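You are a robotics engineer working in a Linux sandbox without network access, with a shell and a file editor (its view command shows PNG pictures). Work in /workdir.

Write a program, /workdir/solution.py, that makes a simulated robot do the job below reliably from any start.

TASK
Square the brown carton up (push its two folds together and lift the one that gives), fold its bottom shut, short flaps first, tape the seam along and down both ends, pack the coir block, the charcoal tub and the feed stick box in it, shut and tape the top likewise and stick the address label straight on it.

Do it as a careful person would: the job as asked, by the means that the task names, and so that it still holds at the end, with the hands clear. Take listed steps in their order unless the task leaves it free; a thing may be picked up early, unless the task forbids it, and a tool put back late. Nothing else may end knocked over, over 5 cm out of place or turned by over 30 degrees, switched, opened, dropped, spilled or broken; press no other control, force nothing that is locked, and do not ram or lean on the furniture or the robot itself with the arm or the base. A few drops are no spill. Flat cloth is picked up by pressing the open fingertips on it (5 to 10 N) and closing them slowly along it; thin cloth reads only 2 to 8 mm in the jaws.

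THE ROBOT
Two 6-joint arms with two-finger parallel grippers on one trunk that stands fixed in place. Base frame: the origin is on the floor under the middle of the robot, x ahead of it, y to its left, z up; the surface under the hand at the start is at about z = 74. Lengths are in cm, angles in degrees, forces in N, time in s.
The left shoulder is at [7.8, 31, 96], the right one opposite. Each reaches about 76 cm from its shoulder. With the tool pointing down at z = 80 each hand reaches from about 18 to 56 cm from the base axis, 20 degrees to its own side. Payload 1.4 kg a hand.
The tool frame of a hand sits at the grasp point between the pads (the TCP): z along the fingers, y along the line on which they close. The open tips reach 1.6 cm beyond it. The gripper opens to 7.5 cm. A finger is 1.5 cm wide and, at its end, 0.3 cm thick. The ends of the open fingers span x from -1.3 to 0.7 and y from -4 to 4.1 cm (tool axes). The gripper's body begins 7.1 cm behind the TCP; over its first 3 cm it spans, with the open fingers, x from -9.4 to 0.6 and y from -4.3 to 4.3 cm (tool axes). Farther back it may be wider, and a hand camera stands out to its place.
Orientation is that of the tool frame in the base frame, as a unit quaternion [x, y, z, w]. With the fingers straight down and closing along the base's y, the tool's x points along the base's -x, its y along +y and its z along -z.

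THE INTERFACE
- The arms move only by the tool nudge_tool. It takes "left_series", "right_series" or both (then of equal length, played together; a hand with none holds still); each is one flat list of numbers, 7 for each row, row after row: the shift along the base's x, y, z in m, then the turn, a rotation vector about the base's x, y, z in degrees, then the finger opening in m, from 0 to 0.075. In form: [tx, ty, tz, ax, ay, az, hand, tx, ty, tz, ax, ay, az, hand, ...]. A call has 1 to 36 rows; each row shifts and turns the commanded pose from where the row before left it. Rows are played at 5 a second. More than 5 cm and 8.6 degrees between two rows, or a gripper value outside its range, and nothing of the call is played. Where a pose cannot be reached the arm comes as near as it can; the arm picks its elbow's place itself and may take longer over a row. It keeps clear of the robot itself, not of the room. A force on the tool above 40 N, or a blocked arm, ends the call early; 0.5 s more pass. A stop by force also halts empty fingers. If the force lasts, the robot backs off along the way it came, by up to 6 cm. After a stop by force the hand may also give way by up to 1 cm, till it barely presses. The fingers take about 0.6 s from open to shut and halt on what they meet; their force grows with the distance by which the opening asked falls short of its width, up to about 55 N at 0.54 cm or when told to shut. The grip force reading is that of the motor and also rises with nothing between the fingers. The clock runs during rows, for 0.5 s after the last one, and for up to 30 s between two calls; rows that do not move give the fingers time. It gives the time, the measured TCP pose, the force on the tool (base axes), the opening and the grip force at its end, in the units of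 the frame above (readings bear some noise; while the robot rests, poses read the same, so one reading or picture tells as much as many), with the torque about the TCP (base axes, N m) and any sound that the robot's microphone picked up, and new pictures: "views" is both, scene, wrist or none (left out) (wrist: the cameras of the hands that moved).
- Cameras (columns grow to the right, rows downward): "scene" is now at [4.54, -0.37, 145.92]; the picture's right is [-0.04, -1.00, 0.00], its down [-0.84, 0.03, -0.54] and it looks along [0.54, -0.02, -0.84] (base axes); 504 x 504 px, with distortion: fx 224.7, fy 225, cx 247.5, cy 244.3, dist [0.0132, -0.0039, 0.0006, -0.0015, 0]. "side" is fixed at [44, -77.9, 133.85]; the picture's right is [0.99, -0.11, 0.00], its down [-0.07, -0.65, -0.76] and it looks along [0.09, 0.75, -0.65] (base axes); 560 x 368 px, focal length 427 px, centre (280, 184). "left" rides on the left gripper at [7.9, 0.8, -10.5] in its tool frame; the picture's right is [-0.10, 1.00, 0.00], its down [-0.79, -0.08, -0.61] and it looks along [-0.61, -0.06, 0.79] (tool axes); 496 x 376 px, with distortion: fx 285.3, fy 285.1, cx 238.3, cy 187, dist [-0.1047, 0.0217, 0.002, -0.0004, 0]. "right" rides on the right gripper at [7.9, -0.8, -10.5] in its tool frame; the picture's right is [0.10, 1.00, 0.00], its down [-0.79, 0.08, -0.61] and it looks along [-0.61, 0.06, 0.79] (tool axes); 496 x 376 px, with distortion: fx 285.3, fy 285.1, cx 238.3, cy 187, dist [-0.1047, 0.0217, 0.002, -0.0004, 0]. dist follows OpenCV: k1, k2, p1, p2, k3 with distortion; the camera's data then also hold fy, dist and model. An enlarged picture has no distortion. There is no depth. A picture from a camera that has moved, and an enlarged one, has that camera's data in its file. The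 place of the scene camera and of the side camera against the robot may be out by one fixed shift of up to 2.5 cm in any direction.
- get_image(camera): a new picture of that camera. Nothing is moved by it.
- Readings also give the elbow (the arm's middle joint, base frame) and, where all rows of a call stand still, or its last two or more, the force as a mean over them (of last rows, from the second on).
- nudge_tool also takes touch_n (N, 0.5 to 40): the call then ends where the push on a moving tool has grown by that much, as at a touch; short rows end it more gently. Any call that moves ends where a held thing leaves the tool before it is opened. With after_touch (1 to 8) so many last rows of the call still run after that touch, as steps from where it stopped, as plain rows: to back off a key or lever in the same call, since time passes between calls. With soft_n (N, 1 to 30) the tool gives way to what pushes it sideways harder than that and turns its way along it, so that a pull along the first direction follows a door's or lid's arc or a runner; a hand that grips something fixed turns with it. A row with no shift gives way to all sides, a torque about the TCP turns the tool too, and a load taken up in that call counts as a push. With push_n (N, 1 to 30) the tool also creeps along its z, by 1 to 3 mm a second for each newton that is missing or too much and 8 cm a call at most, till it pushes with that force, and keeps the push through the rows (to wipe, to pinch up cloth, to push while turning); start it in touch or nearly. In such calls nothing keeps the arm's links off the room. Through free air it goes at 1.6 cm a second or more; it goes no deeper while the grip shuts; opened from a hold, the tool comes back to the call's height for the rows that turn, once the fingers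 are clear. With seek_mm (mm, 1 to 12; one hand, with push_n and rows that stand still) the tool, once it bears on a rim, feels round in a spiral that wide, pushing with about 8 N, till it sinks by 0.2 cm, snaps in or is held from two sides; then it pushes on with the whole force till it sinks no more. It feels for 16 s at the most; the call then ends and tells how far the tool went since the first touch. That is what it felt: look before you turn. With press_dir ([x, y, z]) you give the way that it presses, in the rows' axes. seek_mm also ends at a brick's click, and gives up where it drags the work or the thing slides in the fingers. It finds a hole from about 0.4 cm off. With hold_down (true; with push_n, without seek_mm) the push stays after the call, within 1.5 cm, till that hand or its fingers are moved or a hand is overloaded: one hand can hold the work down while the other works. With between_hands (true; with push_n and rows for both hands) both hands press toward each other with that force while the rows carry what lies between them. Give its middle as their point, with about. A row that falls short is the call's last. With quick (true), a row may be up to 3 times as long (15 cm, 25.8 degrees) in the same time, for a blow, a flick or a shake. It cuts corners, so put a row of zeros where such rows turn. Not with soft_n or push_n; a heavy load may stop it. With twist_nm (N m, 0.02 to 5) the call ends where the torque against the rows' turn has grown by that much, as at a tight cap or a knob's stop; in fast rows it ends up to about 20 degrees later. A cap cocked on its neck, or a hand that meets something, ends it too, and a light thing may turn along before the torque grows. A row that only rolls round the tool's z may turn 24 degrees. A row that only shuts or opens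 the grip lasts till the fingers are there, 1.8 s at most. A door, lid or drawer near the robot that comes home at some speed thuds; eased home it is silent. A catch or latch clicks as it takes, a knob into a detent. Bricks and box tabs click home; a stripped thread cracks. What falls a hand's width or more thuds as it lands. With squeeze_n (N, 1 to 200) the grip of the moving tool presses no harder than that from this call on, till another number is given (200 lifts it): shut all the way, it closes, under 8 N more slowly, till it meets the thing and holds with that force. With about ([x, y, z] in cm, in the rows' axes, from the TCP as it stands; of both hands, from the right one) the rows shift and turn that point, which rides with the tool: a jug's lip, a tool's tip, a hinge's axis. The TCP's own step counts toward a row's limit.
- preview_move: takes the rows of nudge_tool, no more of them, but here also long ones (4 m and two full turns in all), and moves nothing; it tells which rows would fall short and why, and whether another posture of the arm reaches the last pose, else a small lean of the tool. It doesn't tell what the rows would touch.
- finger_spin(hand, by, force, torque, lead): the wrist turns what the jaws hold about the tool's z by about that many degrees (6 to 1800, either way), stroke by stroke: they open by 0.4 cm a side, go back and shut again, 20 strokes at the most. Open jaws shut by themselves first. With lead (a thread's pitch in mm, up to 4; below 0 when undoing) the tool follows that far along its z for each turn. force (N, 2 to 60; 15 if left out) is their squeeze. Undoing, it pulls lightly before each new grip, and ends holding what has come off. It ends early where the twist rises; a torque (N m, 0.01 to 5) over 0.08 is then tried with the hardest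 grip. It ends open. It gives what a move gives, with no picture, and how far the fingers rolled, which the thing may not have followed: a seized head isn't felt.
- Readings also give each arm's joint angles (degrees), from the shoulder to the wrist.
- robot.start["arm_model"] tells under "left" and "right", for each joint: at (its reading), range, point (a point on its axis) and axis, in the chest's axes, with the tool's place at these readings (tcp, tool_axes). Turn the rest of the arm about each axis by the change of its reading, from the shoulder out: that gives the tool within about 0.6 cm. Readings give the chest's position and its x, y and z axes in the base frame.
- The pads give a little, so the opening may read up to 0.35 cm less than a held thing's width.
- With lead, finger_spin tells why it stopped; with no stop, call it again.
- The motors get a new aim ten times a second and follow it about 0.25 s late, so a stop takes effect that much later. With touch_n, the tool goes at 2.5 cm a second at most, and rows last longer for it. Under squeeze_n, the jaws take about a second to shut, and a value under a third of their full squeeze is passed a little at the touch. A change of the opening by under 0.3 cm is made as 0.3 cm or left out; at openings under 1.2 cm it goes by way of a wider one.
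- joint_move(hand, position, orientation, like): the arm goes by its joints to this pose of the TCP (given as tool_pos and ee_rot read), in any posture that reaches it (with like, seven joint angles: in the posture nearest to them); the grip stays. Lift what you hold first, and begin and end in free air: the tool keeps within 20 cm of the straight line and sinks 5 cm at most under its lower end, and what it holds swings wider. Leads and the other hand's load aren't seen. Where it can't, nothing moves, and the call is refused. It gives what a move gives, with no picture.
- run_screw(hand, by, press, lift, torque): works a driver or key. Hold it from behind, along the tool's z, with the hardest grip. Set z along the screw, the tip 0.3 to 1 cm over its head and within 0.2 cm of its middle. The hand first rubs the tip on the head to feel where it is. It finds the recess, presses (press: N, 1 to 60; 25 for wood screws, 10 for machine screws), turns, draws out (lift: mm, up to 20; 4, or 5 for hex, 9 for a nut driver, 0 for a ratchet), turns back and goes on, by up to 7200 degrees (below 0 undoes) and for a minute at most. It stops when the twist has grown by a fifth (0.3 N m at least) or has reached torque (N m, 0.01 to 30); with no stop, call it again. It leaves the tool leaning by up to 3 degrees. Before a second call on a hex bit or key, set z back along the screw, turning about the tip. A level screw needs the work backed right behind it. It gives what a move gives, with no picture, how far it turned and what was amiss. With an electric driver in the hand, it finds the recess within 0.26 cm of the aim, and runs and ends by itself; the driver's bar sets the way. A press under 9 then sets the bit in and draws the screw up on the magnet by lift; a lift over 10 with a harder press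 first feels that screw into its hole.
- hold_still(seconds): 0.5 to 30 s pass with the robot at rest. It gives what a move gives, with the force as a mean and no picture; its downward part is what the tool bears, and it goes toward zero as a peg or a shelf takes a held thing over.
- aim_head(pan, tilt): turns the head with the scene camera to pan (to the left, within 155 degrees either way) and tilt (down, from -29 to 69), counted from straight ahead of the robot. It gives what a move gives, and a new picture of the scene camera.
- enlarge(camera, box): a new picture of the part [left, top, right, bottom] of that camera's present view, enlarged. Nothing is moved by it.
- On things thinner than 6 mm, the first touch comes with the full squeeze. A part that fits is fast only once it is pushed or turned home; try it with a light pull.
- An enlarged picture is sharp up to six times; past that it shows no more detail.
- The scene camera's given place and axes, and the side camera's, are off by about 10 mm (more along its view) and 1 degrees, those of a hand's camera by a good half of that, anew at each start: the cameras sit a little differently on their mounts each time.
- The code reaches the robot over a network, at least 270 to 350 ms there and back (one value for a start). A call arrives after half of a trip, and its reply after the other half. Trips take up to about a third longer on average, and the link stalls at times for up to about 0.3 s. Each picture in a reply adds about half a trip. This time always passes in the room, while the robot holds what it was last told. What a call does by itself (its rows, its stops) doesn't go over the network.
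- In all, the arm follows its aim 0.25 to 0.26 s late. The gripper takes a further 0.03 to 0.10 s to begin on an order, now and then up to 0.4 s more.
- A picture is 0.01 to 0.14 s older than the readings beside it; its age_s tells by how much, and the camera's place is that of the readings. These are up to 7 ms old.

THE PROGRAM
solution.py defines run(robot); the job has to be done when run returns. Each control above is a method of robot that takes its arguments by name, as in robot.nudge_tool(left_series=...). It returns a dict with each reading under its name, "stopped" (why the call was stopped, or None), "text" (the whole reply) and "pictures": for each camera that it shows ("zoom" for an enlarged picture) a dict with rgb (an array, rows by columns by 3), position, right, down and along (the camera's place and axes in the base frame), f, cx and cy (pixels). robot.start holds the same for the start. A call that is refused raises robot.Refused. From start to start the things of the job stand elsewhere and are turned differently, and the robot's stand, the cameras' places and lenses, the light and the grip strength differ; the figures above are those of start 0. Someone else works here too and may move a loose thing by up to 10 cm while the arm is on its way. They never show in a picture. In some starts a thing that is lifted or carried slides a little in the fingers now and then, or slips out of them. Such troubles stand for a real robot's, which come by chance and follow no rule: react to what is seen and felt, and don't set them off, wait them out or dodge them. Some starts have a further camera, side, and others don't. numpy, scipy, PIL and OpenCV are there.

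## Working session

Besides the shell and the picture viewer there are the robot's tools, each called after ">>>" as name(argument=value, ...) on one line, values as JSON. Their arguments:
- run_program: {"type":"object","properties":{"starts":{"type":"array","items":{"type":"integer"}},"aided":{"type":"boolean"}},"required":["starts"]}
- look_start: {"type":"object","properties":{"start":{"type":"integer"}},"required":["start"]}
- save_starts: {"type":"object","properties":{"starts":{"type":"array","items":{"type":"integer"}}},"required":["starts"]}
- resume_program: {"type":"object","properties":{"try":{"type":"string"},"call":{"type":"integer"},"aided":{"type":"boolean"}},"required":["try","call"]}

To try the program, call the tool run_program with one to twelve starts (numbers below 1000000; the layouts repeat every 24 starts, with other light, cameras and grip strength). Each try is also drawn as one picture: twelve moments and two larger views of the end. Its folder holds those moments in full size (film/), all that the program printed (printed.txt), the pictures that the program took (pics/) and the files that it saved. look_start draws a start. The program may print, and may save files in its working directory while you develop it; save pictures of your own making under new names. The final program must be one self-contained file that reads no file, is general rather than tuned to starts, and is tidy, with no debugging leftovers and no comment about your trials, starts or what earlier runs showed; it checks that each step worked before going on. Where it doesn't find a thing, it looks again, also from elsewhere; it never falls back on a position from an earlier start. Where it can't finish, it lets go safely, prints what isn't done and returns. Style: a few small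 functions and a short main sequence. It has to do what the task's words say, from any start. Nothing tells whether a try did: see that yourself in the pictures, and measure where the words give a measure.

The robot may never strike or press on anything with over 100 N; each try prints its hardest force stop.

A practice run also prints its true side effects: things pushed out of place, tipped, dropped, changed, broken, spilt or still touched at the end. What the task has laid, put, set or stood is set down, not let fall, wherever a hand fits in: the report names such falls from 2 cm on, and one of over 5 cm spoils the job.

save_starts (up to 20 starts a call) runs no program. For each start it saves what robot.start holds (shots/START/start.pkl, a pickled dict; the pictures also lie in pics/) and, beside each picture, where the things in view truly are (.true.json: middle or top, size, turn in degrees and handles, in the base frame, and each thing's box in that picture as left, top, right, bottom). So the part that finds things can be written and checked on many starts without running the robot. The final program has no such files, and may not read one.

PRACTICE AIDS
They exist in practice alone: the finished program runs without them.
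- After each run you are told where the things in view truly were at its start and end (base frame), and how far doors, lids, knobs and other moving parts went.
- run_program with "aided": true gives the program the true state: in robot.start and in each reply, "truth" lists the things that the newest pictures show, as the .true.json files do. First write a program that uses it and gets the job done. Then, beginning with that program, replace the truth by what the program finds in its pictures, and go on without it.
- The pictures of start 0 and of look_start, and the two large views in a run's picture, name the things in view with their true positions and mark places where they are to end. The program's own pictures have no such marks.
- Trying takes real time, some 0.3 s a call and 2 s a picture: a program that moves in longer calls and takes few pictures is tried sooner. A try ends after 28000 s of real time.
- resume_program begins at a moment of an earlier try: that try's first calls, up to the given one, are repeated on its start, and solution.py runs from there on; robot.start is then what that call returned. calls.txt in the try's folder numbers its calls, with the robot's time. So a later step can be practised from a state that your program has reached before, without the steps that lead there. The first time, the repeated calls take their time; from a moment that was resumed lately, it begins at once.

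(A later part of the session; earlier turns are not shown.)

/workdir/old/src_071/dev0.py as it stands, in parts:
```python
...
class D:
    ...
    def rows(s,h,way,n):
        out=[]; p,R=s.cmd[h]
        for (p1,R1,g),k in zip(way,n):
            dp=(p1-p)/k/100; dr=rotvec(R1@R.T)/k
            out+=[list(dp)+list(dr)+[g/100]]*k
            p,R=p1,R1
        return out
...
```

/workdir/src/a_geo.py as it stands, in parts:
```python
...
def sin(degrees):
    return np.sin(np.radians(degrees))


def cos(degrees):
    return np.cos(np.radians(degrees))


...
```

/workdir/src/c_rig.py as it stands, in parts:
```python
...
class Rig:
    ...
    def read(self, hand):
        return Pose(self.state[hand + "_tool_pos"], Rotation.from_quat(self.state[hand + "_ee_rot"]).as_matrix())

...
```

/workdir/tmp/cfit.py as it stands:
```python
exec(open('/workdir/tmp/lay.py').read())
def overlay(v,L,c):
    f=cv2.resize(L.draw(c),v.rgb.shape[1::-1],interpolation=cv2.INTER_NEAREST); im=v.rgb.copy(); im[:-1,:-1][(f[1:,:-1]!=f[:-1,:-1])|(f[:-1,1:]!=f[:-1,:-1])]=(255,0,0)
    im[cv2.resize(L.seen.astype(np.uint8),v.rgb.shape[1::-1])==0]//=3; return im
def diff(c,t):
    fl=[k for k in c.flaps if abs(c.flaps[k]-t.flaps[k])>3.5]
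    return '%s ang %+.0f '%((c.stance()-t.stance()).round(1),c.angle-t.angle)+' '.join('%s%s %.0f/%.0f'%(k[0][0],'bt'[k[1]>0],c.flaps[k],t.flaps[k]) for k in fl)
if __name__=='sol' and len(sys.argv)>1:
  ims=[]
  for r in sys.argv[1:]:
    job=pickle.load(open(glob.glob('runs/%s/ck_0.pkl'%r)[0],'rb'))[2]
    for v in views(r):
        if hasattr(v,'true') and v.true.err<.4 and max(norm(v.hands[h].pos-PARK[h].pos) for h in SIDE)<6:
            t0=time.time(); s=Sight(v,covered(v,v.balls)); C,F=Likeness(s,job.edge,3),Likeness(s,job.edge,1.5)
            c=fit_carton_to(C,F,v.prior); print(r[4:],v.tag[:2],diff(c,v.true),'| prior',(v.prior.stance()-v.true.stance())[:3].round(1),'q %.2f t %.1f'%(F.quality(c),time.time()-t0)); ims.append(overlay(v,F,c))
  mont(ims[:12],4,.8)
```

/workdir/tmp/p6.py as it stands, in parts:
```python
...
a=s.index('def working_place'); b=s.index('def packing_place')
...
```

```bash
cd /workdir && cat > tmp/tip.py <<'E'
import glob,re,sys,numpy as np
np.set_printoptions(precision=1,suppress=True,linewidth=200)
num=lambda s:np.array([float(x) for x in re.findall(r'-?\d+\.?\d*',s)])
for d in sorted(sum([glob.glob('/workdir/runs/'+p+'*') for p in sys.argv[1:]],[])):
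    try: L=open(d+'/trace.txt').read().replace('\n         C',' || C').split('\n')
    except: continue
    ax=[];rows=[]
    for l in L:
        if 'clamp the carton' in l and '>' in l:
            ax=(ax+[num(l.split('room')[0])[:3]])[-2:]; rows=[]
        if 'walk:' in l and 'clam.' in l and '|| C' in l:
            tips=[num(x) for x in re.findall(r'tip\[([^]]*)\]',l)]; C=num(l.split('|| C[')[1].split(']')[0]); F=[num(x) for x in re.findall(r'F\[([^]]*)\]',l)]
            rows.append((tips,C,F))
            if len(rows)==4 and abs(rows[0][1][3]-int(sys.argv[-1]))<5 and abs(rows[0][1][0]-rows[2][1][0])+abs(rows[0][1][3]-rows[3][1][3])>4:
                def rel(r):
                    tips,C,F=r; h=np.radians(C[2]); e=np.array([np.cos(h),np.sin(h)])
                    return ' '.join('%5.1f/%4.1f'%((t[:2]-C[:2])@e,t[2]-74) for t in tips)
                print(d[-11:],'L',ax[0],'R',ax[1],'|',rel(rows[1]),'|',rel(rows[2]),'%3.0f'%rows[2][1][3],'|',rel(rows[3]),'%3.0f'%rows[3][1][3])
E
python tmp/tip.py 073 074 082 084 086 180
```

```text
/073_start0 L [ 0.  -1.  -0.3] R [ 0.8  0.5 -0.2] |  -3.4/10.0  -3.5/ 9.5 |  -1.5/14.3  -2.0/12.7 213 |   1.2/10.3   1.9/12.4 255
/073_start3 L [ 0.  -0.9 -0.5] R [ 0.8  0.5 -0.2] |  -3.3/ 9.6  -3.1/ 9.5 |  -2.3/14.2  -1.8/12.8 212 |  -0.1/13.0   0.5/11.8 247
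/073_start4 L [ 0.  -0.9 -0.5] R [ 0.8  0.5 -0.4] |  -3.2/10.0  -3.2/ 9.3 |  -0.7/13.9  -1.3/13.2 224 |   2.0/ 9.4   1.6/ 8.8 267
/073_start5 L [ 0.  -0.9 -0.5] R [ 0.8  0.5 -0.2] |  -3.0/ 9.7  -3.0/ 9.6 |  -2.1/14.0  -1.6/12.8 216 |   0.1/12.6   0.8/11.2 253
/073_start7 L [ 0.  -0.9 -0.5] R [ 0.9  0.3 -0.3] |  -3.7/ 9.9  -2.7/ 9.4 |  -5.1/14.4  -4.9/13.1 180 |  -5.5/11.5  -4.6/ 9.2 180
074_start10 L [ 0.2 -0.9 -0.4] R [ 0.8  0.5 -0.2] |  -3.3/ 9.8  -3.1/ 9.5 |  -0.1/12.7   0.0/12.4 239 |   1.7/ 9.3   2.4/ 8.4 270
074_start11 L [ 0.2 -0.9 -0.4] R [ 0.8  0.5 -0.2] |  -2.5/ 9.7  -2.6/ 9.2 |  -3.9/12.9  -4.5/12.1 180 |  -4.1/ 8.6  -4.6/ 8.2 180
074_start11 L [ 0.2 -0.9 -0.4] R [ 0.8  0.5 -0.2] |  -3.0/ 9.6  -3.0/ 9.2 |  -3.9/13.2  -4.5/12.1 180 |  -4.1/ 8.6  -4.5/ 8.2 180
074_start11 L [ 0.2 -0.9 -0.4] R [ 0.8  0.5 -0.2] |  -2.5/ 9.8  -2.7/ 9.0 |  -3.9/13.2  -4.5/12.0 180 |  -4.2/ 8.6  -4.6/ 8.1 180
074_start11 L [ 0.2 -0.9 -0.4] R [ 0.8  0.5 -0.2] |  -2.7/ 9.8  -2.9/ 9.2 |  -3.8/13.2  -4.5/12.0 180 |  -4.1/ 8.8  -4.5/ 8.3 180
074_start11 L [ 0.2 -0.9 -0.4] R [ 0.8  0.5 -0.2] |  -2.7/ 9.8  -2.7/ 9.3 |  -3.9/13.2  -4.5/12.0 180 |  -4.1/ 8.8  -4.5/ 8.2 180
074_start11 L [ 0.2 -0.9 -0.4] R [ 0.8  0.5 -0.2] |  -2.4/10.0  -2.9/ 9.2 |  -3.8/13.3  -4.5/12.0 180 |  -4.2/ 8.9  -4.6/ 8.2 180
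074_start11 L [ 0.2 -0.9 -0.4] R [ 0.8  0.5 -0.2] |  -2.4/10.0  -2.5/ 9.1 |  -3.9/13.5  -4.5/11.9 180 |  -4.0/ 9.0  -4.5/ 8.2 180
074_start11 L [ 0.2 -0.9 -0.4] R [ 0.8  0.5 -0.2] |  -2.4/10.2  -2.8/ 8.9 |  -3.8/13.6  -4.5/11.9 180 |  -4.0/ 9.0  -4.5/ 8.2 180
074_start11 L [ 0.2 -0.9 -0.4] R [ 0.8  0.5 -0.2] |  -2.4/10.1  -2.6/ 9.1 |  -3.9/13.5  -4.4/12.0 180 |  -4.1/ 9.0  -4.4/ 8.1 180
074_start11 L [ 0.2 -0.9 -0.4] R [ 0.8  0.5 -0.2] |  -2.4/10.0  -2.7/ 9.0 |  -3.9/13.5  -4.5/11.9 180 |  -4.1/ 9.1  -4.6/ 8.2 180
074_start11 L [ 0.2 -0.9 -0.4] R [ 0.8  0.5 -0.2] |  -2.3/10.1  -2.7/ 9.0 |  -3.9/13.7  -4.5/11.8 180 |  -4.1/ 9.2  -4.5/ 8.1 180
074_start11 L [ 0.2 -0.9 -0.4] R [ 0.8  0.5 -0.2] |  -2.2/10.1  -2.6/ 9.0 |  -3.8/13.8  -4.5/11.8 180 |  -4.0/ 9.2  -4.5/ 8.1 180
074_start11 L [ 0.2 -0.9 -0.4] R [ 0.8  0.5 -0.2] |  -2.0/10.2  -2.3/ 9.0 |  -3.8/13.6  -4.5/11.8 180 |  -4.0/ 9.3  -4.5/ 8.0 180
074_start11 L [ 0.2 -0.9 -0.4] R [ 0.8  0.5 -0.2] |  -2.2/10.4  -2.6/ 8.9 |  -3.9/14.0  -4.5/11.8 180 |  -4.1/ 9.3  -4.5/ 8.1 180
074_start12 L [ 0.  -0.9 -0.5] R [ 0.8  0.5 -0.4] |  -3.1/ 9.7  -2.8/ 9.3 |  -0.4/12.4  -0.5/12.2 230 |   1.0/ 8.4   1.8/ 8.3 270
074_start13 L [ 0.2 -0.9 -0.4] R [ 0.8  0.5 -0.2] |  -3.5/ 9.5  -3.6/ 9.5 |  -0.2/12.2  -0.2/12.7 238 |   1.5/ 8.7   2.3/ 8.7 270
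074_start14 L [ 0.  -0.9 -0.5] R [ 0.8  0.5 -0.2] |  -3.0/10.0  -3.2/10.1 |  -0.2/12.6  -0.4/12.9 230 |   1.5/ 8.5   2.2/ 8.8 270
074_start15 L [ 0.2 -0.9 -0.4] R [ 0.8  0.5 -0.2] |  -2.7/ 9.7  -3.1/ 9.6 |   0.4/12.5  -0.2/12.1 236 |   1.8/ 9.4   1.8/ 8.4 270
/074_start9 L [ 0.2 -0.9 -0.4] R [ 0.8  0.5 -0.2] |  -3.5/ 9.6  -3.7/ 9.5 |   0.3/12.8  -0.1/12.4 242 |   2.0/ 9.4   2.3/ 8.7 270
/082_start0 L [ 0.  -0.9 -0.5] R [ 0.8  0.5 -0.2] |  -3.4/10.1  -3.3/10.6 |   0.1/12.9   0.4/13.0 236 |   1.9/ 8.8   2.8/ 8.9 270
/082_start1 L [ 0.  -0.9 -0.5] R [ 0.8  0.5 -0.2] |  -4.2/ 9.9  -3.1/ 9.7 |  -0.4/12.5  -0.0/12.2 238 |   1.1/ 9.7   2.0/ 8.5 270
/082_start2 L [ 0.  -0.9 -0.5] R [ 0.8  0.5 -0.2] |  -3.5/ 9.9  -3.3/ 9.7 |  -0.5/12.4  -0.5/12.6 232 |   1.2/ 8.4   2.1/ 8.5 270
/082_start3 L [ 0.  -0.9 -0.5] R [ 0.8  0.5 -0.2] |  -3.3/ 9.3  -3.0/ 9.3 |  -0.7/11.9  -0.5/12.4 235 |   1.1/ 8.2   1.8/ 8.6 270
/082_start4 L [ 0.2 -0.9 -0.4] R [ 0.8  0.5 -0.2] |  -3.2/10.0  -3.3/ 9.2 |  -4.0/13.2  -4.6/11.6 180 |  -4.4/ 9.0  -4.5/ 8.1 180
/082_start4 L [ 0.2 -0.9 -0.4] R [ 0.8  0.5 -0.2] |  -3.0/10.0  -3.1/ 9.1 |  -4.1/13.4  -4.5/11.9 180 |  -4.4/ 8.8  -4.4/ 8.1 180
/082_start4 L [ 0.2 -0.9 -0.4] R [ 0.8  0.5 -0.2] |  -3.1/10.1  -3.3/ 9.1 |  -4.1/13.5  -4.5/11.8 180 |  -4.4/ 9.0  -4.5/ 8.2 180
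/082_start4 L [ 0.2 -0.9 -0.4] R [ 0.8  0.5 -0.4] |  -3.3/10.2  -3.5/ 9.3 |  -0.1/13.7   0.1/11.8 246 |   1.6/ 9.3   1.8/ 8.5 270
/082_start5 L [ 0.  -0.9 -0.5] R [ 0.8  0.5 -0.2] |  -4.6/10.0  -3.1/ 9.7 |  -0.4/12.5   0.4/11.9 244 |   0.1/ 8.8   2.2/ 8.3 270
/082_start7 L [ 0.  -0.9 -0.5] R [ 0.8  0.5 -0.2] |  -4.2/ 9.9  -3.2/ 9.5 |  -1.4/13.1   0.3/12.0 244 |   0.7/ 9.6   2.1/ 8.5 270
084_start10 L [ 0.  -0.9 -0.5] R [ 0.8  0.5 -0.2] |  -4.5/ 9.9  -3.1/ 9.5 |  -0.7/12.6   0.3/12.2 242 |   0.5/10.0   2.6/ 8.2 270
084_start11 L [ 0.2 -0.9 -0.4] R [ 0.8  0.5 -0.2] |  -2.8/ 9.7  -3.0/ 9.5 |   0.2/13.3   0.4/11.8 247 |   1.8/ 9.3   2.0/ 8.6 270
084_start12 L [ 0.  -0.9 -0.5] R [ 0.8  0.5 -0.4] |  -3.2/10.1  -3.1/ 9.5 |  -0.5/12.8  -0.6/12.4 228 |   1.3/ 8.8   2.0/ 8.3 270
084_start13 L [ 0.2 -0.9 -0.4] R [ 0.8  0.5 -0.2] |  -3.6/ 9.8  -3.5/ 9.6 |  -0.5/12.9   0.5/12.2 245 |   1.8/ 9.3   2.4/ 8.8 270
084_start14 L [ 0.  -0.9 -0.5] R [ 0.8  0.5 -0.2] |  -3.2/ 9.6  -3.1/ 9.7 |  -0.0/12.3  -0.1/12.4 238 |   1.1/ 8.3   2.0/ 8.8 270
084_start15 L [ 0.  -0.9 -0.5] R [ 0.8  0.5 -0.2] |  -4.6/ 9.7  -3.4/ 9.6 |  -0.9/12.6  -0.0/12.1 241 |   0.0/10.0   1.8/ 8.6 270
084_start17 L [ 0.  -0.9 -0.5] R [ 0.8  0.5 -0.4] |  -5.2/ 9.8  -3.8/10.2 |  -1.5/12.6   0.8/12.6 248 |   0.2/10.0   2.4/ 8.9 270
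084_start18 L [ 0.  -0.9 -0.5] R [ 0.8  0.5 -0.2] |  -3.4/ 9.9  -3.2/ 9.6 |  -0.4/12.4  -0.3/12.3 235 |   1.1/ 8.4   2.0/ 8.4 270
/084_start9 L [ 0.2 -0.9 -0.4] R [ 0.8  0.5 -0.2] |  -3.3/ 9.8  -3.5/ 9.4 |  -0.1/13.3   0.3/11.9 247 |   2.1/ 9.4   2.0/ 8.8 270
086_start28 L [ 0.2 -0.9 -0.4] R [ 0.8  0.5 -0.2] |  -3.1/ 9.8  -3.3/ 9.3 |   0.0/13.0   0.6/11.7 251 |   1.7/ 9.3   1.9/ 8.6 270
086_start31 L [ 0.2 -0.9 -0.4] R [ 0.9  0.3 -0.3] |  -2.5/ 9.9  -2.8/ 9.6 |  -3.4/13.0  -4.0/12.5 186 |  -4.1/ 8.7  -4.5/ 8.7 180
086_start31 L [ 0.2 -0.9 -0.4] R [ 0.9  0.3 -0.3] |  -2.5/ 9.8  -2.8/ 9.7 |  -1.2/12.9  -1.2/13.8 228 |   2.5/ 8.6   2.5/ 9.6 270
086_start46 L [ 0.  -0.9 -0.5] R [ 0.8  0.5 -0.2] |  -3.4/10.3  -2.9/ 9.2 |  -4.2/13.2  -4.3/12.1 180 |  -4.3/ 9.0  -4.3/ 8.1 180
086_start46 L [ 0.  -0.9 -0.5] R [ 0.8  0.5 -0.2] |  -3.3/10.5  -3.0/ 9.2 |  -4.2/13.4  -4.3/12.0 180 |  -4.3/ 9.2  -4.4/ 8.2 180
086_start46 L [ 0.  -0.9 -0.5] R [ 0.8  0.5 -0.2] |  -3.2/10.5  -2.9/ 9.2 |  -4.2/13.3  -4.3/12.0 180 |  -4.3/ 9.2  -4.4/ 8.1 180
086_start46 L [ 0.  -0.9 -0.5] R [ 0.8  0.5 -0.2] |  -3.3/10.8  -2.9/ 9.1 |  -4.2/13.3  -4.3/12.0 180 |  -4.2/ 9.2  -4.4/ 8.2 180
086_start46 L [ 0.  -0.9 -0.5] R [ 0.8  0.5 -0.2] |  -3.3/10.7  -2.8/ 9.2 |  -5.0/13.5  -4.3/12.0 180 |  -5.1/ 9.3  -4.4/ 8.2 180
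086_start46 L [ 0.  -0.9 -0.5] R [ 0.8  0.5 -0.2] |  -3.2/10.7  -3.0/ 9.3 |  -4.1/15.8  -2.0/12.8 270 |  -3.1/13.4  -0.0/ 9.7 270
```

```bash
cd /workdir; ls runs/086_start46 runs/086_start46/film | head -60; sed -n 296,306p runs/086_start46/calls.txt | cut -c1-200
```

```text
runs/086_start46:
calls.txt
ck_0.pkl
ck_1.pkl
ck_2.pkl
ck_3.pkl
ck_4.pkl
ck_5.pkl
ck_6.pkl
ck_7.pkl
ck_8.pkl
film
film.png
log.txt
pics
printed.txt
solution.py
trace.txt
views.pkl

runs/086_start46/film:
00_0s.png
01_54s.png
02_104s.png
03_170s.png
04_274s.png
05_397s.png
06_676s.png
07_886s.png
08_1100s.png
09_1354s.png
10_1582s.png
11_1860s.png
296 969.9 s enlarge
297 973.0 s enlarge
298 981.2 s nudge_tool
299 986.4 s nudge_tool
300 986.7 s enlarge
301 989.8 s nudge_tool
302 992.3 s nudge_tool
303 995.6 s nudge_tool
304 998.7 s nudge_tool
305 1000.6 s nudge_tool
306 1002.1 s nudge_tool
```

```bash
cd /workdir && cat tmp/vv.py | head -20; python tmp/vv.py 086_start46 300 316 387; python -c "
from PIL import Image
print(Image.open('/workdir/tmp/a.png').size, Image.open('/workdir/runs/086_start46/film/08_1100s.png').size)"; grep -n "t11[01]" runs/086_start46/trace.txt | cut -c1-80
```

```text
"""vv.py RUN_startN regex|calls... : montage of the views whose tag matches, with the model's hand balls"""
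exec(open('/workdir/tmp/cfit.py').read().split("if __name__")[0])
import re
def show(v,balls=True,k=1):
    im=cv2.resize(v.rgb,None,fx=k,fy=k,interpolation=cv2.INTER_CUBIC)
    if balls and v.source=='scene':
        for h,p in v.hands.items():
            for b in v.balls:
                if b[3]<.6:
                    d=(v.camera.inverse()@b[:3])[2]; cv2.circle(im,tuple(int(x) for x in v.pixels(b[:3])*k),max(1,int(k*v.focal[0]*b[3]/d)),(0,255,255),1)
    cv2.putText(im,'%d %s'%(v.call,v.tag[:22]),(3,14),0,.5,(255,255,0),1); return im
if __name__=='sol' and len(sys.argv)>2:
    ims=[]
    for a in sys.argv[1:]:
        if '_start' in a: V=views(a)
        elif a[0]=='+': continue
        else: ims+=[show(v) for v in V if (str(v.call)==a if a.isdigit() else re.search(a,v.tag+' '+v.source))]
    n=len(ims); print(n); mont(ims[:16],min(n,2 if n<5 else 3 if n<10 else 4),1.2 if n<5 else .85 if n<10 else .65)
3
(1210, 1210) (640, 400)
556:  #330 t1100 walk:1636 trav. L tip[ 38.3 -11.2  83.9] lag[-0.1 -0.1  0.2] F[
558:  #331 t1105 walk:1636 trav. R tip[ 52.1 -35.8  83.5] lag[-0.1 -0.3 -0.2] F[
560:  #333 t1108 walk:1638 clam. L tip[ 39.6 -13.4  83.9] lag[-0.  -0.1  0.3] F[
562:  #334 t1111 walk:1639 clam. L tip[ 39.9 -13.9  84.5] lag[-0.2  1.6 -2.7] F[
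564:  #335 t1114 walk:1640 clam. L tip[ 33.6 -17.4  87.3] lag[-1.   0.9 -2.5] F[
566:  #336 t1117 walk:1641 clam. L tip[ 39.3 -14.3  83.2] lag[-0.7  0.6 -1.5] F[
568:  #337 t1119 walk:1642 clam. L tip[ 39.2 -14.   82.8] lag[ 0.  -0.2  0.2] F[
```

View /workdir/tmp/a.png

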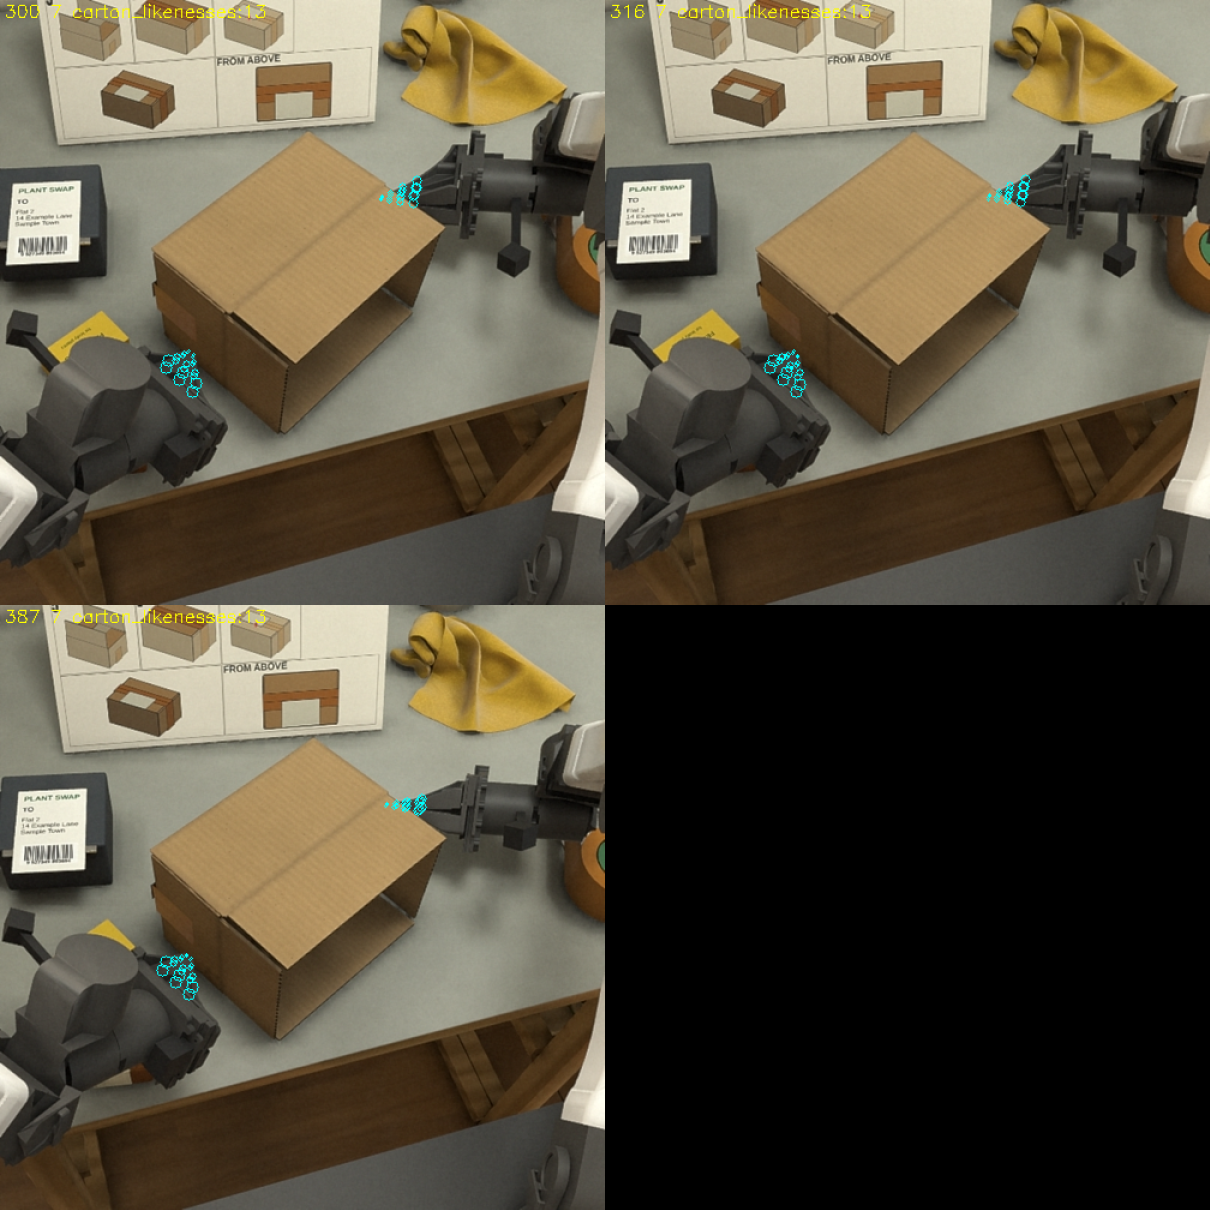

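```bash
cd /workdir && cat > tmp/tip2.py <<'E'
import glob,re,sys,numpy as np
np.set_printoptions(precision=1,suppress=True,linewidth=200)
num=lambda s:np.array([float(x) for x in re.findall(r'-?\d+\.?\d*',s)])
for d in sorted(sum([glob.glob('/workdir/runs/'+p+'*') for p in sys.argv[1:-1]],[])):
    try: L=open(d+'/trace.txt').read().replace('\n         C',' || C').split('\n')
    except: continue
    ax=[];rows=[];n=0
    for l in L:
        if 'clamp the carton' in l and '>' in l: rows=[]
        if 'walk:' in l and 'clam.' in l and '|| C' in l:
            g=lambda k:[num(x) for x in re.findall(k+r'\[([^]]*)\]',l)]
            rows.append((g('tip'),num(l.split('|| C[')[1].split(']')[0]),g('F'),g('lag')))
            if len(rows)==4 and abs(rows[0][1][3]-int(sys.argv[-1]))<5 and abs(rows[0][1][0]-rows[2][1][0])+abs(rows[0][1][3]-rows[3][1][3])>4:
                n+=1
                if n>3: continue
                def rel(r):
                    tips,C,F,lag=r; h=np.radians(C[2]); e=np.array([-np.sin(h),np.cos(h),0])
                    return 'w%.1f F%3.0f%4.0f lag%4.1f%5.1f'%((tips[0]-tips[1])@e,F[0]@e,F[1]@e,lag[0]@e,lag[1]@e)
                print(d[-11:],'w%.1f'%float(rel(rows[0])[1:5]),'|',rel(rows[1]),'|',rel(rows[2]),'|',rel(rows[3]),'%3.0f %3.0f'%(rows[2][1][3],rows[3][1][3]))
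E
python tmp/tip2.py 074 082 084 086 180; sed -n '/def pressing/,/^$/p' src/*.py
```

```text
074_start10 w23.3 | w22.6 F 15 -12 lag 2.1 -1.7 | w22.7 F 11 -10 lag 2.3 -2.4 | w22.7 F 11  -6 lag 1.1 -1.8 239 270
074_start11 w23.2 | w22.5 F 14 -11 lag 1.8 -1.6 | w22.4 F 12  -9 lag 1.9 -2.5 | w22.6 F  8  -2 lag 1.3 -1.6 180 180
074_start11 w23.0 | w22.5 F 15 -14 lag 1.8 -1.5 | w22.4 F 14  -8 lag 1.8 -2.6 | w22.6 F  7  -3 lag 1.3 -1.5 180 180
074_start11 w23.2 | w22.5 F 15 -11 lag 1.7 -1.6 | w22.3 F 15 -11 lag 1.8 -2.6 | w22.7 F  9 -11 lag 1.3 -1.6 180 180
074_start12 w23.1 | w22.3 F 12 -15 lag 2.0 -1.7 | w22.3 F 14  -8 lag 1.9 -2.5 | w22.6 F  8  -4 lag 1.1 -1.5 230 270
074_start13 w23.3 | w22.6 F 11 -14 lag 2.4 -2.0 | w22.7 F 13 -11 lag 2.5 -2.4 | w22.8 F  9  -8 lag 1.4 -1.8 238 270
074_start14 w22.8 | w22.1 F 15 -12 lag 2.1 -1.5 | w22.3 F 14 -11 lag 2.0 -2.2 | w22.6 F 10  -6 lag 1.4 -1.2 230 270
074_start15 w23.0 | w22.3 F 13 -13 lag 2.0 -2.0 | w22.4 F 11  -9 lag 2.2 -2.5 | w22.6 F 11  -8 lag 1.0 -1.7 236 270
/074_start9 w23.6 | w22.8 F 12 -12 lag 2.4 -2.0 | w22.7 F 11  -9 lag 2.4 -2.5 | w22.9 F 13  -8 lag 1.3 -1.8 242 270
/082_start0 w23.3 | w22.4 F 16 -14 lag 1.7 -1.7 | w22.5 F 13  -7 lag 1.6 -2.5 | w22.6 F  9  -6 lag 0.9 -2.0 236 270
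/082_start1 w23.2 | w22.3 F 14 -15 lag 1.8 -1.5 | w22.7 F 14  -9 lag 1.5 -2.4 | w22.6 F 11 -11 lag 0.9 -1.8 238 270
/082_start2 w22.9 | w22.3 F 17 -17 lag 1.8 -2.2 | w22.5 F 15 -11 lag 1.7 -2.5 | w22.7 F  9  -7 lag 1.1 -1.8 232 270
/082_start3 w22.9 | w22.2 F 15 -15 lag 2.2 -1.6 | w22.5 F 15  -8 lag 2.1 -2.1 | w22.6 F  7  -7 lag 1.4 -1.5 235 270
/082_start4 w23.0 | w22.3 F 10 -10 lag 2.1 -1.5 | w22.5 F  8  -8 lag 1.9 -2.6 | w22.6 F  8  -5 lag 1.6 -1.7 180 180
/082_start4 w23.3 | w22.5 F 13 -12 lag 1.9 -1.4 | w22.4 F 10  -9 lag 2.0 -2.5 | w22.6 F 10  -4 lag 1.6 -1.6 180 180
/082_start4 w23.2 | w22.5 F  9  -8 lag 1.9 -1.4 | w22.3 F 11  -8 lag 1.9 -2.5 | w22.6 F  9  -4 lag 1.6 -1.8 180 180
/082_start5 w23.1 | w22.2 F 16 -16 lag 1.7 -1.9 | w22.6 F 14 -10 lag 1.5 -2.5 | w22.7 F 10  -7 lag 0.8 -1.7 244 270
/082_start7 w23.2 | w22.3 F 13 -10 lag 2.3 -1.2 | w22.2 F 15  -8 lag 1.3 -2.4 | w22.5 F  9  -8 lag 0.9 -1.7 244 270
084_start10 w23.3 | w22.4 F 14 -15 lag 2.0 -1.4 | w22.5 F 15 -11 lag 1.5 -2.2 | w22.6 F 12  -8 lag 0.9 -1.6 242 270
084_start11 w23.2 | w22.4 F 14 -13 lag 2.1 -1.5 | w22.3 F  9  -7 lag 1.9 -2.4 | w22.6 F 12 -10 lag 1.5 -1.7 247 270
084_start12 w23.2 | w22.4 F 14 -14 lag 2.1 -1.8 | w22.4 F 15  -8 lag 1.9 -2.5 | w22.6 F  9  -3 lag 1.3 -1.8 228 270
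084_start13 w23.3 | w22.6 F 13 -13 lag 2.2 -2.0 | w22.6 F  9  -7 lag 2.3 -2.5 | w22.6 F 14  -8 lag 1.4 -1.9 245 270
084_start14 w23.0 | w22.2 F 17 -13 lag 1.9 -1.9 | w22.5 F 11  -9 lag 1.9 -2.3 | w22.6 F 10  -9 lag 1.4 -1.6 238 270
084_start15 w23.1 | w22.1 F 12 -14 lag 1.6 -2.0 | w22.4 F 17 -10 lag 1.1 -2.6 | w22.6 F  9  -9 lag 0.7 -1.9 241 270
084_start17 w23.2 | w22.3 F 15 -14 lag 2.0 -1.7 | w22.5 F 15 -16 lag 1.3 -2.8 | w22.7 F 12  -6 lag 0.9 -2.0 248 270
084_start18 w23.0 | w22.2 F 17 -15 lag 2.0 -2.0 | w22.4 F 12  -9 lag 1.9 -2.2 | w22.6 F  9  -8 lag 1.3 -1.7 235 270
/084_start9 w23.5 | w22.9 F 18 -13 lag 2.2 -2.1 | w22.7 F 10 -10 lag 2.2 -2.6 | w22.8 F 13  -7 lag 1.4 -2.0 247 270
086_start28 w23.0 | w22.3 F 14 -12 lag 1.9 -1.5 | w22.3 F 12  -7 lag 1.9 -2.5 | w22.6 F 13  -9 lag 1.2 -1.9 251 270
086_start31 w23.2 | w22.2 F 13 -11 lag 1.9 -2.7 | w22.3 F  9 -10 lag 2.0 -3.6 | w22.4 F  7  -3 lag 1.6 -2.3 186 180
086_start31 w23.2 | w22.3 F 15 -14 lag 1.6 -2.4 | w22.2 F 10  -9 lag 1.9 -3.5 | w22.4 F 10  -6 lag 1.6 -2.1 228 270
086_start46 w23.1 | w22.1 F 13 -13 lag 1.6 -1.4 | w22.0 F 11  -7 lag 1.4 -2.3 | w22.3 F  9  -3 lag 1.0 -1.7 180 180
086_start46 w23.2 | w21.9 F 13 -11 lag 1.6 -1.5 | w22.0 F 14  -7 lag 1.3 -2.4 | w22.3 F  9  -6 lag 0.9 -1.8 180 180
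086_start46 w23.1 | w22.0 F 13 -12 lag 1.5 -1.5 | w22.0 F 13 -10 lag 1.3 -2.4 | w22.3 F  8  -4 lag 0.9 -1.7 180 180
    def pressing(self, pose, force, at=TIP):
        """The pose to aim at so that the soft joints hold the tool at `pose`, its point `at` pushing with force."""
        q = self.joints(pose)[0]
        levers = np.array([self.pose_at(q + step) @ at - self.pose_at(q) @ at for step in 0.01 * np.eye(6)])
        return self.pose_at(q + np.degrees(np.degrees(levers @ force) / STIFFNESS))
```

```bash
cd /workdir && sed -i "s/num(l.split('room')\[0\])\[:3\]/num(l.split('room')[0])[:6]/; s/sys.argv\[1:\]/sys.argv[1:-1]/" tmp/tip.py && python tmp/tip.py 073 074 082 084 086 180 | sed 's/ 0\./ ./g; s/-0\./-./g' | awk '{k=$1} {if(c[k]++<5)print}' | cut -c1-170
```

```text
/073_start0 L [ .  -1.  -.3  .7  .2 -.7] R [ .8  .5 -.2 -.3  .7  .6] |  -3.4/10.0  -3.5/ 9.5 |  -1.5/14.3  -2.0/12.7 213 |   1.2/10.3   1.9/12.4 255
/073_start3 L [ .  -.9 -.5  .9  .2 -.3] R [ .8  .5 -.2 -.3  .7  .6] |  -3.3/ 9.6  -3.1/ 9.5 |  -2.3/14.2  -1.8/12.8 212 |  -.1/13.0   .5/11.8 247
/073_start4 L [ .  -.9 -.5  1.   .   . ] R [ .8  .5 -.4  .2  .4  .9] |  -3.2/10.0  -3.2/ 9.3 |  -.7/13.9  -1.3/13.2 224 |   2.0/ 9.4   1.6/ 8.8 267
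/073_start5 L [ .  -.9 -.5  .9  .2 -.3] R [ .8  .5 -.2 -.3  .7  .6] |  -3.0/ 9.7  -3.0/ 9.6 |  -2.1/14.0  -1.6/12.8 216 |   .1/12.6   .8/11.2 253
/073_start7 L [ .  -.9 -.5 -.7  .4 -.6] R [ .9  .3 -.3 -.2  1.   .1] |  -3.7/ 9.9  -2.7/ 9.4 |  -5.1/14.4  -4.9/13.1 180 |  -5.5/11.5  -4.6/ 9.2 180
074_start10 L [ .2 -.9 -.4  1.   .2  .1] R [ .8  .5 -.2 -.3  .7  .6] |  -3.3/ 9.8  -3.1/ 9.5 |  -.1/12.7   .0/12.4 239 |   1.7/ 9.3   2.4/ 8.4 270
074_start11 L [ .2 -.9 -.4  1.   .2  .1] R [ .8  .5 -.2 -.4  .9  .3] |  -2.5/ 9.7  -2.6/ 9.2 |  -3.9/12.9  -4.5/12.1 180 |  -4.1/ 8.6  -4.6/ 8.2 180
074_start11 L [ .2 -.9 -.4  1.   .2  .1] R [ .8  .5 -.2 -.4  .9  .3] |  -3.0/ 9.6  -3.0/ 9.2 |  -3.9/13.2  -4.5/12.1 180 |  -4.1/ 8.6  -4.5/ 8.2 180
074_start11 L [ .2 -.9 -.4  1.   .2  .1] R [ .8  .5 -.2 -.4  .9  .3] |  -2.5/ 9.8  -2.7/ 9.0 |  -3.9/13.2  -4.5/12.0 180 |  -4.2/ 8.6  -4.6/ 8.1 180
074_start11 L [ .2 -.9 -.4  1.   .2  .1] R [ .8  .5 -.2 -.4  .9  .3] |  -2.7/ 9.8  -2.9/ 9.2 |  -3.8/13.2  -4.5/12.0 180 |  -4.1/ 8.8  -4.5/ 8.3 180
074_start11 L [ .2 -.9 -.4  1.   .2  .1] R [ .8  .5 -.2 -.4  .9  .3] |  -2.7/ 9.8  -2.7/ 9.3 |  -3.9/13.2  -4.5/12.0 180 |  -4.1/ 8.8  -4.5/ 8.2 180
074_start12 L [ .  -.9 -.5  1.   .   . ] R [ .8  .5 -.4 -.   .7  .7] |  -3.1/ 9.7  -2.8/ 9.3 |  -.4/12.4  -.5/12.2 230 |   1.0/ 8.4   1.8/ 8.3 270
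074_start13 L [ .2 -.9 -.4  1.   .2  .1] R [ .8  .5 -.2 -.3  .7  .6] |  -3.5/ 9.5  -3.6/ 9.5 |  -.2/12.2  -.2/12.7 238 |   1.5/ 8.7   2.3/ 8.7 270
074_start14 L [ .  -.9 -.5  1.   .   . ] R [ .8  .5 -.2 -.3  .7  .6] |  -3.0/10.0  -3.2/10.1 |  -.2/12.6  -.4/12.9 230 |   1.5/ 8.5   2.2/ 8.8 270
074_start15 L [ .2 -.9 -.4  1.   .2  .1] R [ .8  .5 -.2 -.3  .7  .6] |  -2.7/ 9.7  -3.1/ 9.6 |   .4/12.5  -.2/12.1 236 |   1.8/ 9.4   1.8/ 8.4 270
/074_start9 L [ .2 -.9 -.4  1.   .2  .1] R [ .8  .5 -.2 -.3  .7  .6] |  -3.5/ 9.6  -3.7/ 9.5 |   .3/12.8  -.1/12.4 242 |   2.0/ 9.4   2.3/ 8.7 270
/082_start0 L [ .  -.9 -.5  1.   .   . ] R [ .8  .5 -.2 -.3  .7  .6] |  -3.4/10.1  -3.3/10.6 |   .1/12.9   .4/13.0 236 |   1.9/ 8.8   2.8/ 8.9 270
/082_start1 L [ .  -.9 -.5 -.9  .2 -.3] R [ .8  .5 -.2 -.3  .7  .6] |  -4.2/ 9.9  -3.1/ 9.7 |  -.4/12.5  -.0/12.2 238 |   1.1/ 9.7   2.0/ 8.5 270
/082_start2 L [ .  -.9 -.5  1.   .   . ] R [ .8  .5 -.2 -.3  .7  .6] |  -3.5/ 9.9  -3.3/ 9.7 |  -.5/12.4  -.5/12.6 232 |   1.2/ 8.4   2.1/ 8.5 270
/082_start3 L [ .  -.9 -.5  1.   .   . ] R [ .8  .5 -.2 -.3  .7  .6] |  -3.3/ 9.3  -3.0/ 9.3 |  -.7/11.9  -.5/12.4 235 |   1.1/ 8.2   1.8/ 8.6 270
/082_start4 L [ .2 -.9 -.4  1.   .2  .1] R [ .8  .5 -.2 -.4  .9  .3] |  -3.2/10.0  -3.3/ 9.2 |  -4.0/13.2  -4.6/11.6 180 |  -4.4/ 9.0  -4.5/ 8.1 180
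/082_start4 L [ .2 -.9 -.4  1.   .2  .1] R [ .8  .5 -.2 -.4  .9  .3] |  -3.0/10.0  -3.1/ 9.1 |  -4.1/13.4  -4.5/11.9 180 |  -4.4/ 8.8  -4.4/ 8.1 180
/082_start4 L [ .2 -.9 -.4  1.   .2  .1] R [ .8  .5 -.2 -.4  .9  .3] |  -3.1/10.1  -3.3/ 9.1 |  -4.1/13.5  -4.5/11.8 180 |  -4.4/ 9.0  -4.5/ 8.2 180
/082_start4 L [ .2 -.9 -.4  1.   .2  .1] R [ .8  .5 -.4  .2  .4  .9] |  -3.3/10.2  -3.5/ 9.3 |  -.1/13.7   .1/11.8 246 |   1.6/ 9.3   1.8/ 8.5 270
/082_start5 L [ .  -.9 -.5 -.9  .2 -.3] R [ .8  .5 -.2 -.3  .7  .6] |  -4.6/10.0  -3.1/ 9.7 |  -.4/12.5   .4/11.9 244 |   .1/ 8.8   2.2/ 8.3 270
/082_start7 L [ .  -.9 -.5 -.7  .4 -.6] R [ .8  .5 -.2 -.1  .5  .9] |  -4.2/ 9.9  -3.2/ 9.5 |  -1.4/13.1   .3/12.0 244 |   .7/ 9.6   2.1/ 8.5 270
084_start10 L [ .  -.9 -.5 -.9  .2 -.3] R [ .8  .5 -.2 -.3  .7  .6] |  -4.5/ 9.9  -3.1/ 9.5 |  -.7/12.6   .3/12.2 242 |   .5/10.0   2.6/ 8.2 270
084_start11 L [ .2 -.9 -.4  1.   .2  .1] R [ .8  .5 -.2 -.3  .7  .6] |  -2.8/ 9.7  -3.0/ 9.5 |   .2/13.3   .4/11.8 247 |   1.8/ 9.3   2.0/ 8.6 270
084_start12 L [ .  -.9 -.5  1.   .   . ] R [ .8  .5 -.4 -.   .7  .7] |  -3.2/10.1  -3.1/ 9.5 |  -.5/12.8  -.6/12.4 228 |   1.3/ 8.8   2.0/ 8.3 270
084_start13 L [ .2 -.9 -.4  1.   .2  .1] R [ .8  .5 -.2 -.3  .7  .6] |  -3.6/ 9.8  -3.5/ 9.6 |  -.5/12.9   .5/12.2 245 |   1.8/ 9.3   2.4/ 8.8 270
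084_start14 L [ .  -.9 -.5  1.   .   . ] R [ .8  .5 -.2 -.3  .7  .6] |  -3.2/ 9.6  -3.1/ 9.7 |  -.0/12.3  -.1/12.4 238 |   1.1/ 8.3   2.0/ 8.8 270
084_start15 L [ .  -.9 -.5 -.9  .2 -.3] R [ .8  .5 -.2 -.3  .7  .6] |  -4.6/ 9.7  -3.4/ 9.6 |  -.9/12.6  -.0/12.1 241 |   .0/10.0   1.8/ 8.6 270
084_start17 L [ .  -.9 -.5 -.9  .2 -.3] R [ .8  .5 -.4 -.   .7  .7] |  -5.2/ 9.8  -3.8/10.2 |  -1.5/12.6   .8/12.6 248 |   .2/10.0   2.4/ 8.9 270
084_start18 L [ .  -.9 -.5  1.   .   . ] R [ .8  .5 -.2 -.3  .7  .6] |  -3.4/ 9.9  -3.2/ 9.6 |  -.4/12.4  -.3/12.3 235 |   1.1/ 8.4   2.0/ 8.4 270
/084_start9 L [ .2 -.9 -.4  1.   .2  .1] R [ .8  .5 -.2 -.3  .7  .6] |  -3.3/ 9.8  -3.5/ 9.4 |  -.1/13.3   .3/11.9 247 |   2.1/ 9.4   2.0/ 8.8 270
086_start28 L [ .2 -.9 -.4  1.   .2  .1] R [ .8  .5 -.2 -.3  .7  .6] |  -3.1/ 9.8  -3.3/ 9.3 |   .0/13.0   .6/11.7 251 |   1.7/ 9.3   1.9/ 8.6 270
086_start31 L [ .2 -.9 -.4  1.   .2  .1] R [ .9  .3 -.3 -.2  1.   .1] |  -2.5/ 9.9  -2.8/ 9.6 |  -3.4/13.0  -4.0/12.5 186 |  -4.1/ 8.7  -4.5/ 8.7 180
086_start31 L [ .2 -.9 -.4  1.   .2  .1] R [ .9  .3 -.3 -.2  1.   .1] |  -2.5/ 9.8  -2.8/ 9.7 |  -1.2/12.9  -1.2/13.8 228 |   2.5/ 8.6   2.5/ 9.6 270
086_start46 L [ .  -.9 -.5  1.   .   . ] R [ .8  .5 -.2 -.4  .9  .3] |  -3.4/10.3  -2.9/ 9.2 |  -4.2/13.2  -4.3/12.1 180 |  -4.3/ 9.0  -4.3/ 8.1 180
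086_start46 L [ .  -.9 -.5  1.   .   . ] R [ .8  .5 -.2 -.4  .9  .3] |  -3.3/10.5  -3.0/ 9.2 |  -4.2/13.4  -4.3/12.0 180 |  -4.3/ 9.2  -4.4/ 8.2 180
086_start46 L [ .  -.9 -.5  1.   .   . ] R [ .8  .5 -.2 -.4  .9  .3] |  -3.2/10.5  -2.9/ 9.2 |  -4.2/13.3  -4.3/12.0 180 |  -4.3/ 9.2  -4.4/ 8.1 180
086_start46 L [ .  -.9 -.5  1.   .   . ] R [ .8  .5 -.2 -.4  .9  .3] |  -3.3/10.8  -2.9/ 9.1 |  -4.2/13.3  -4.3/12.0 180 |  -4.2/ 9.2  -4.4/ 8.2 180
086_start46 L [ .  -.9 -.5  1.   .   . ] R [ .8  .5 -.2 -.4  .9  .3] |  -3.3/10.7  -2.8/ 9.2 |  -5.0/13.5  -4.3/12.0 180 |  -5.1/ 9.3  -4.4/ 8.2 180
```

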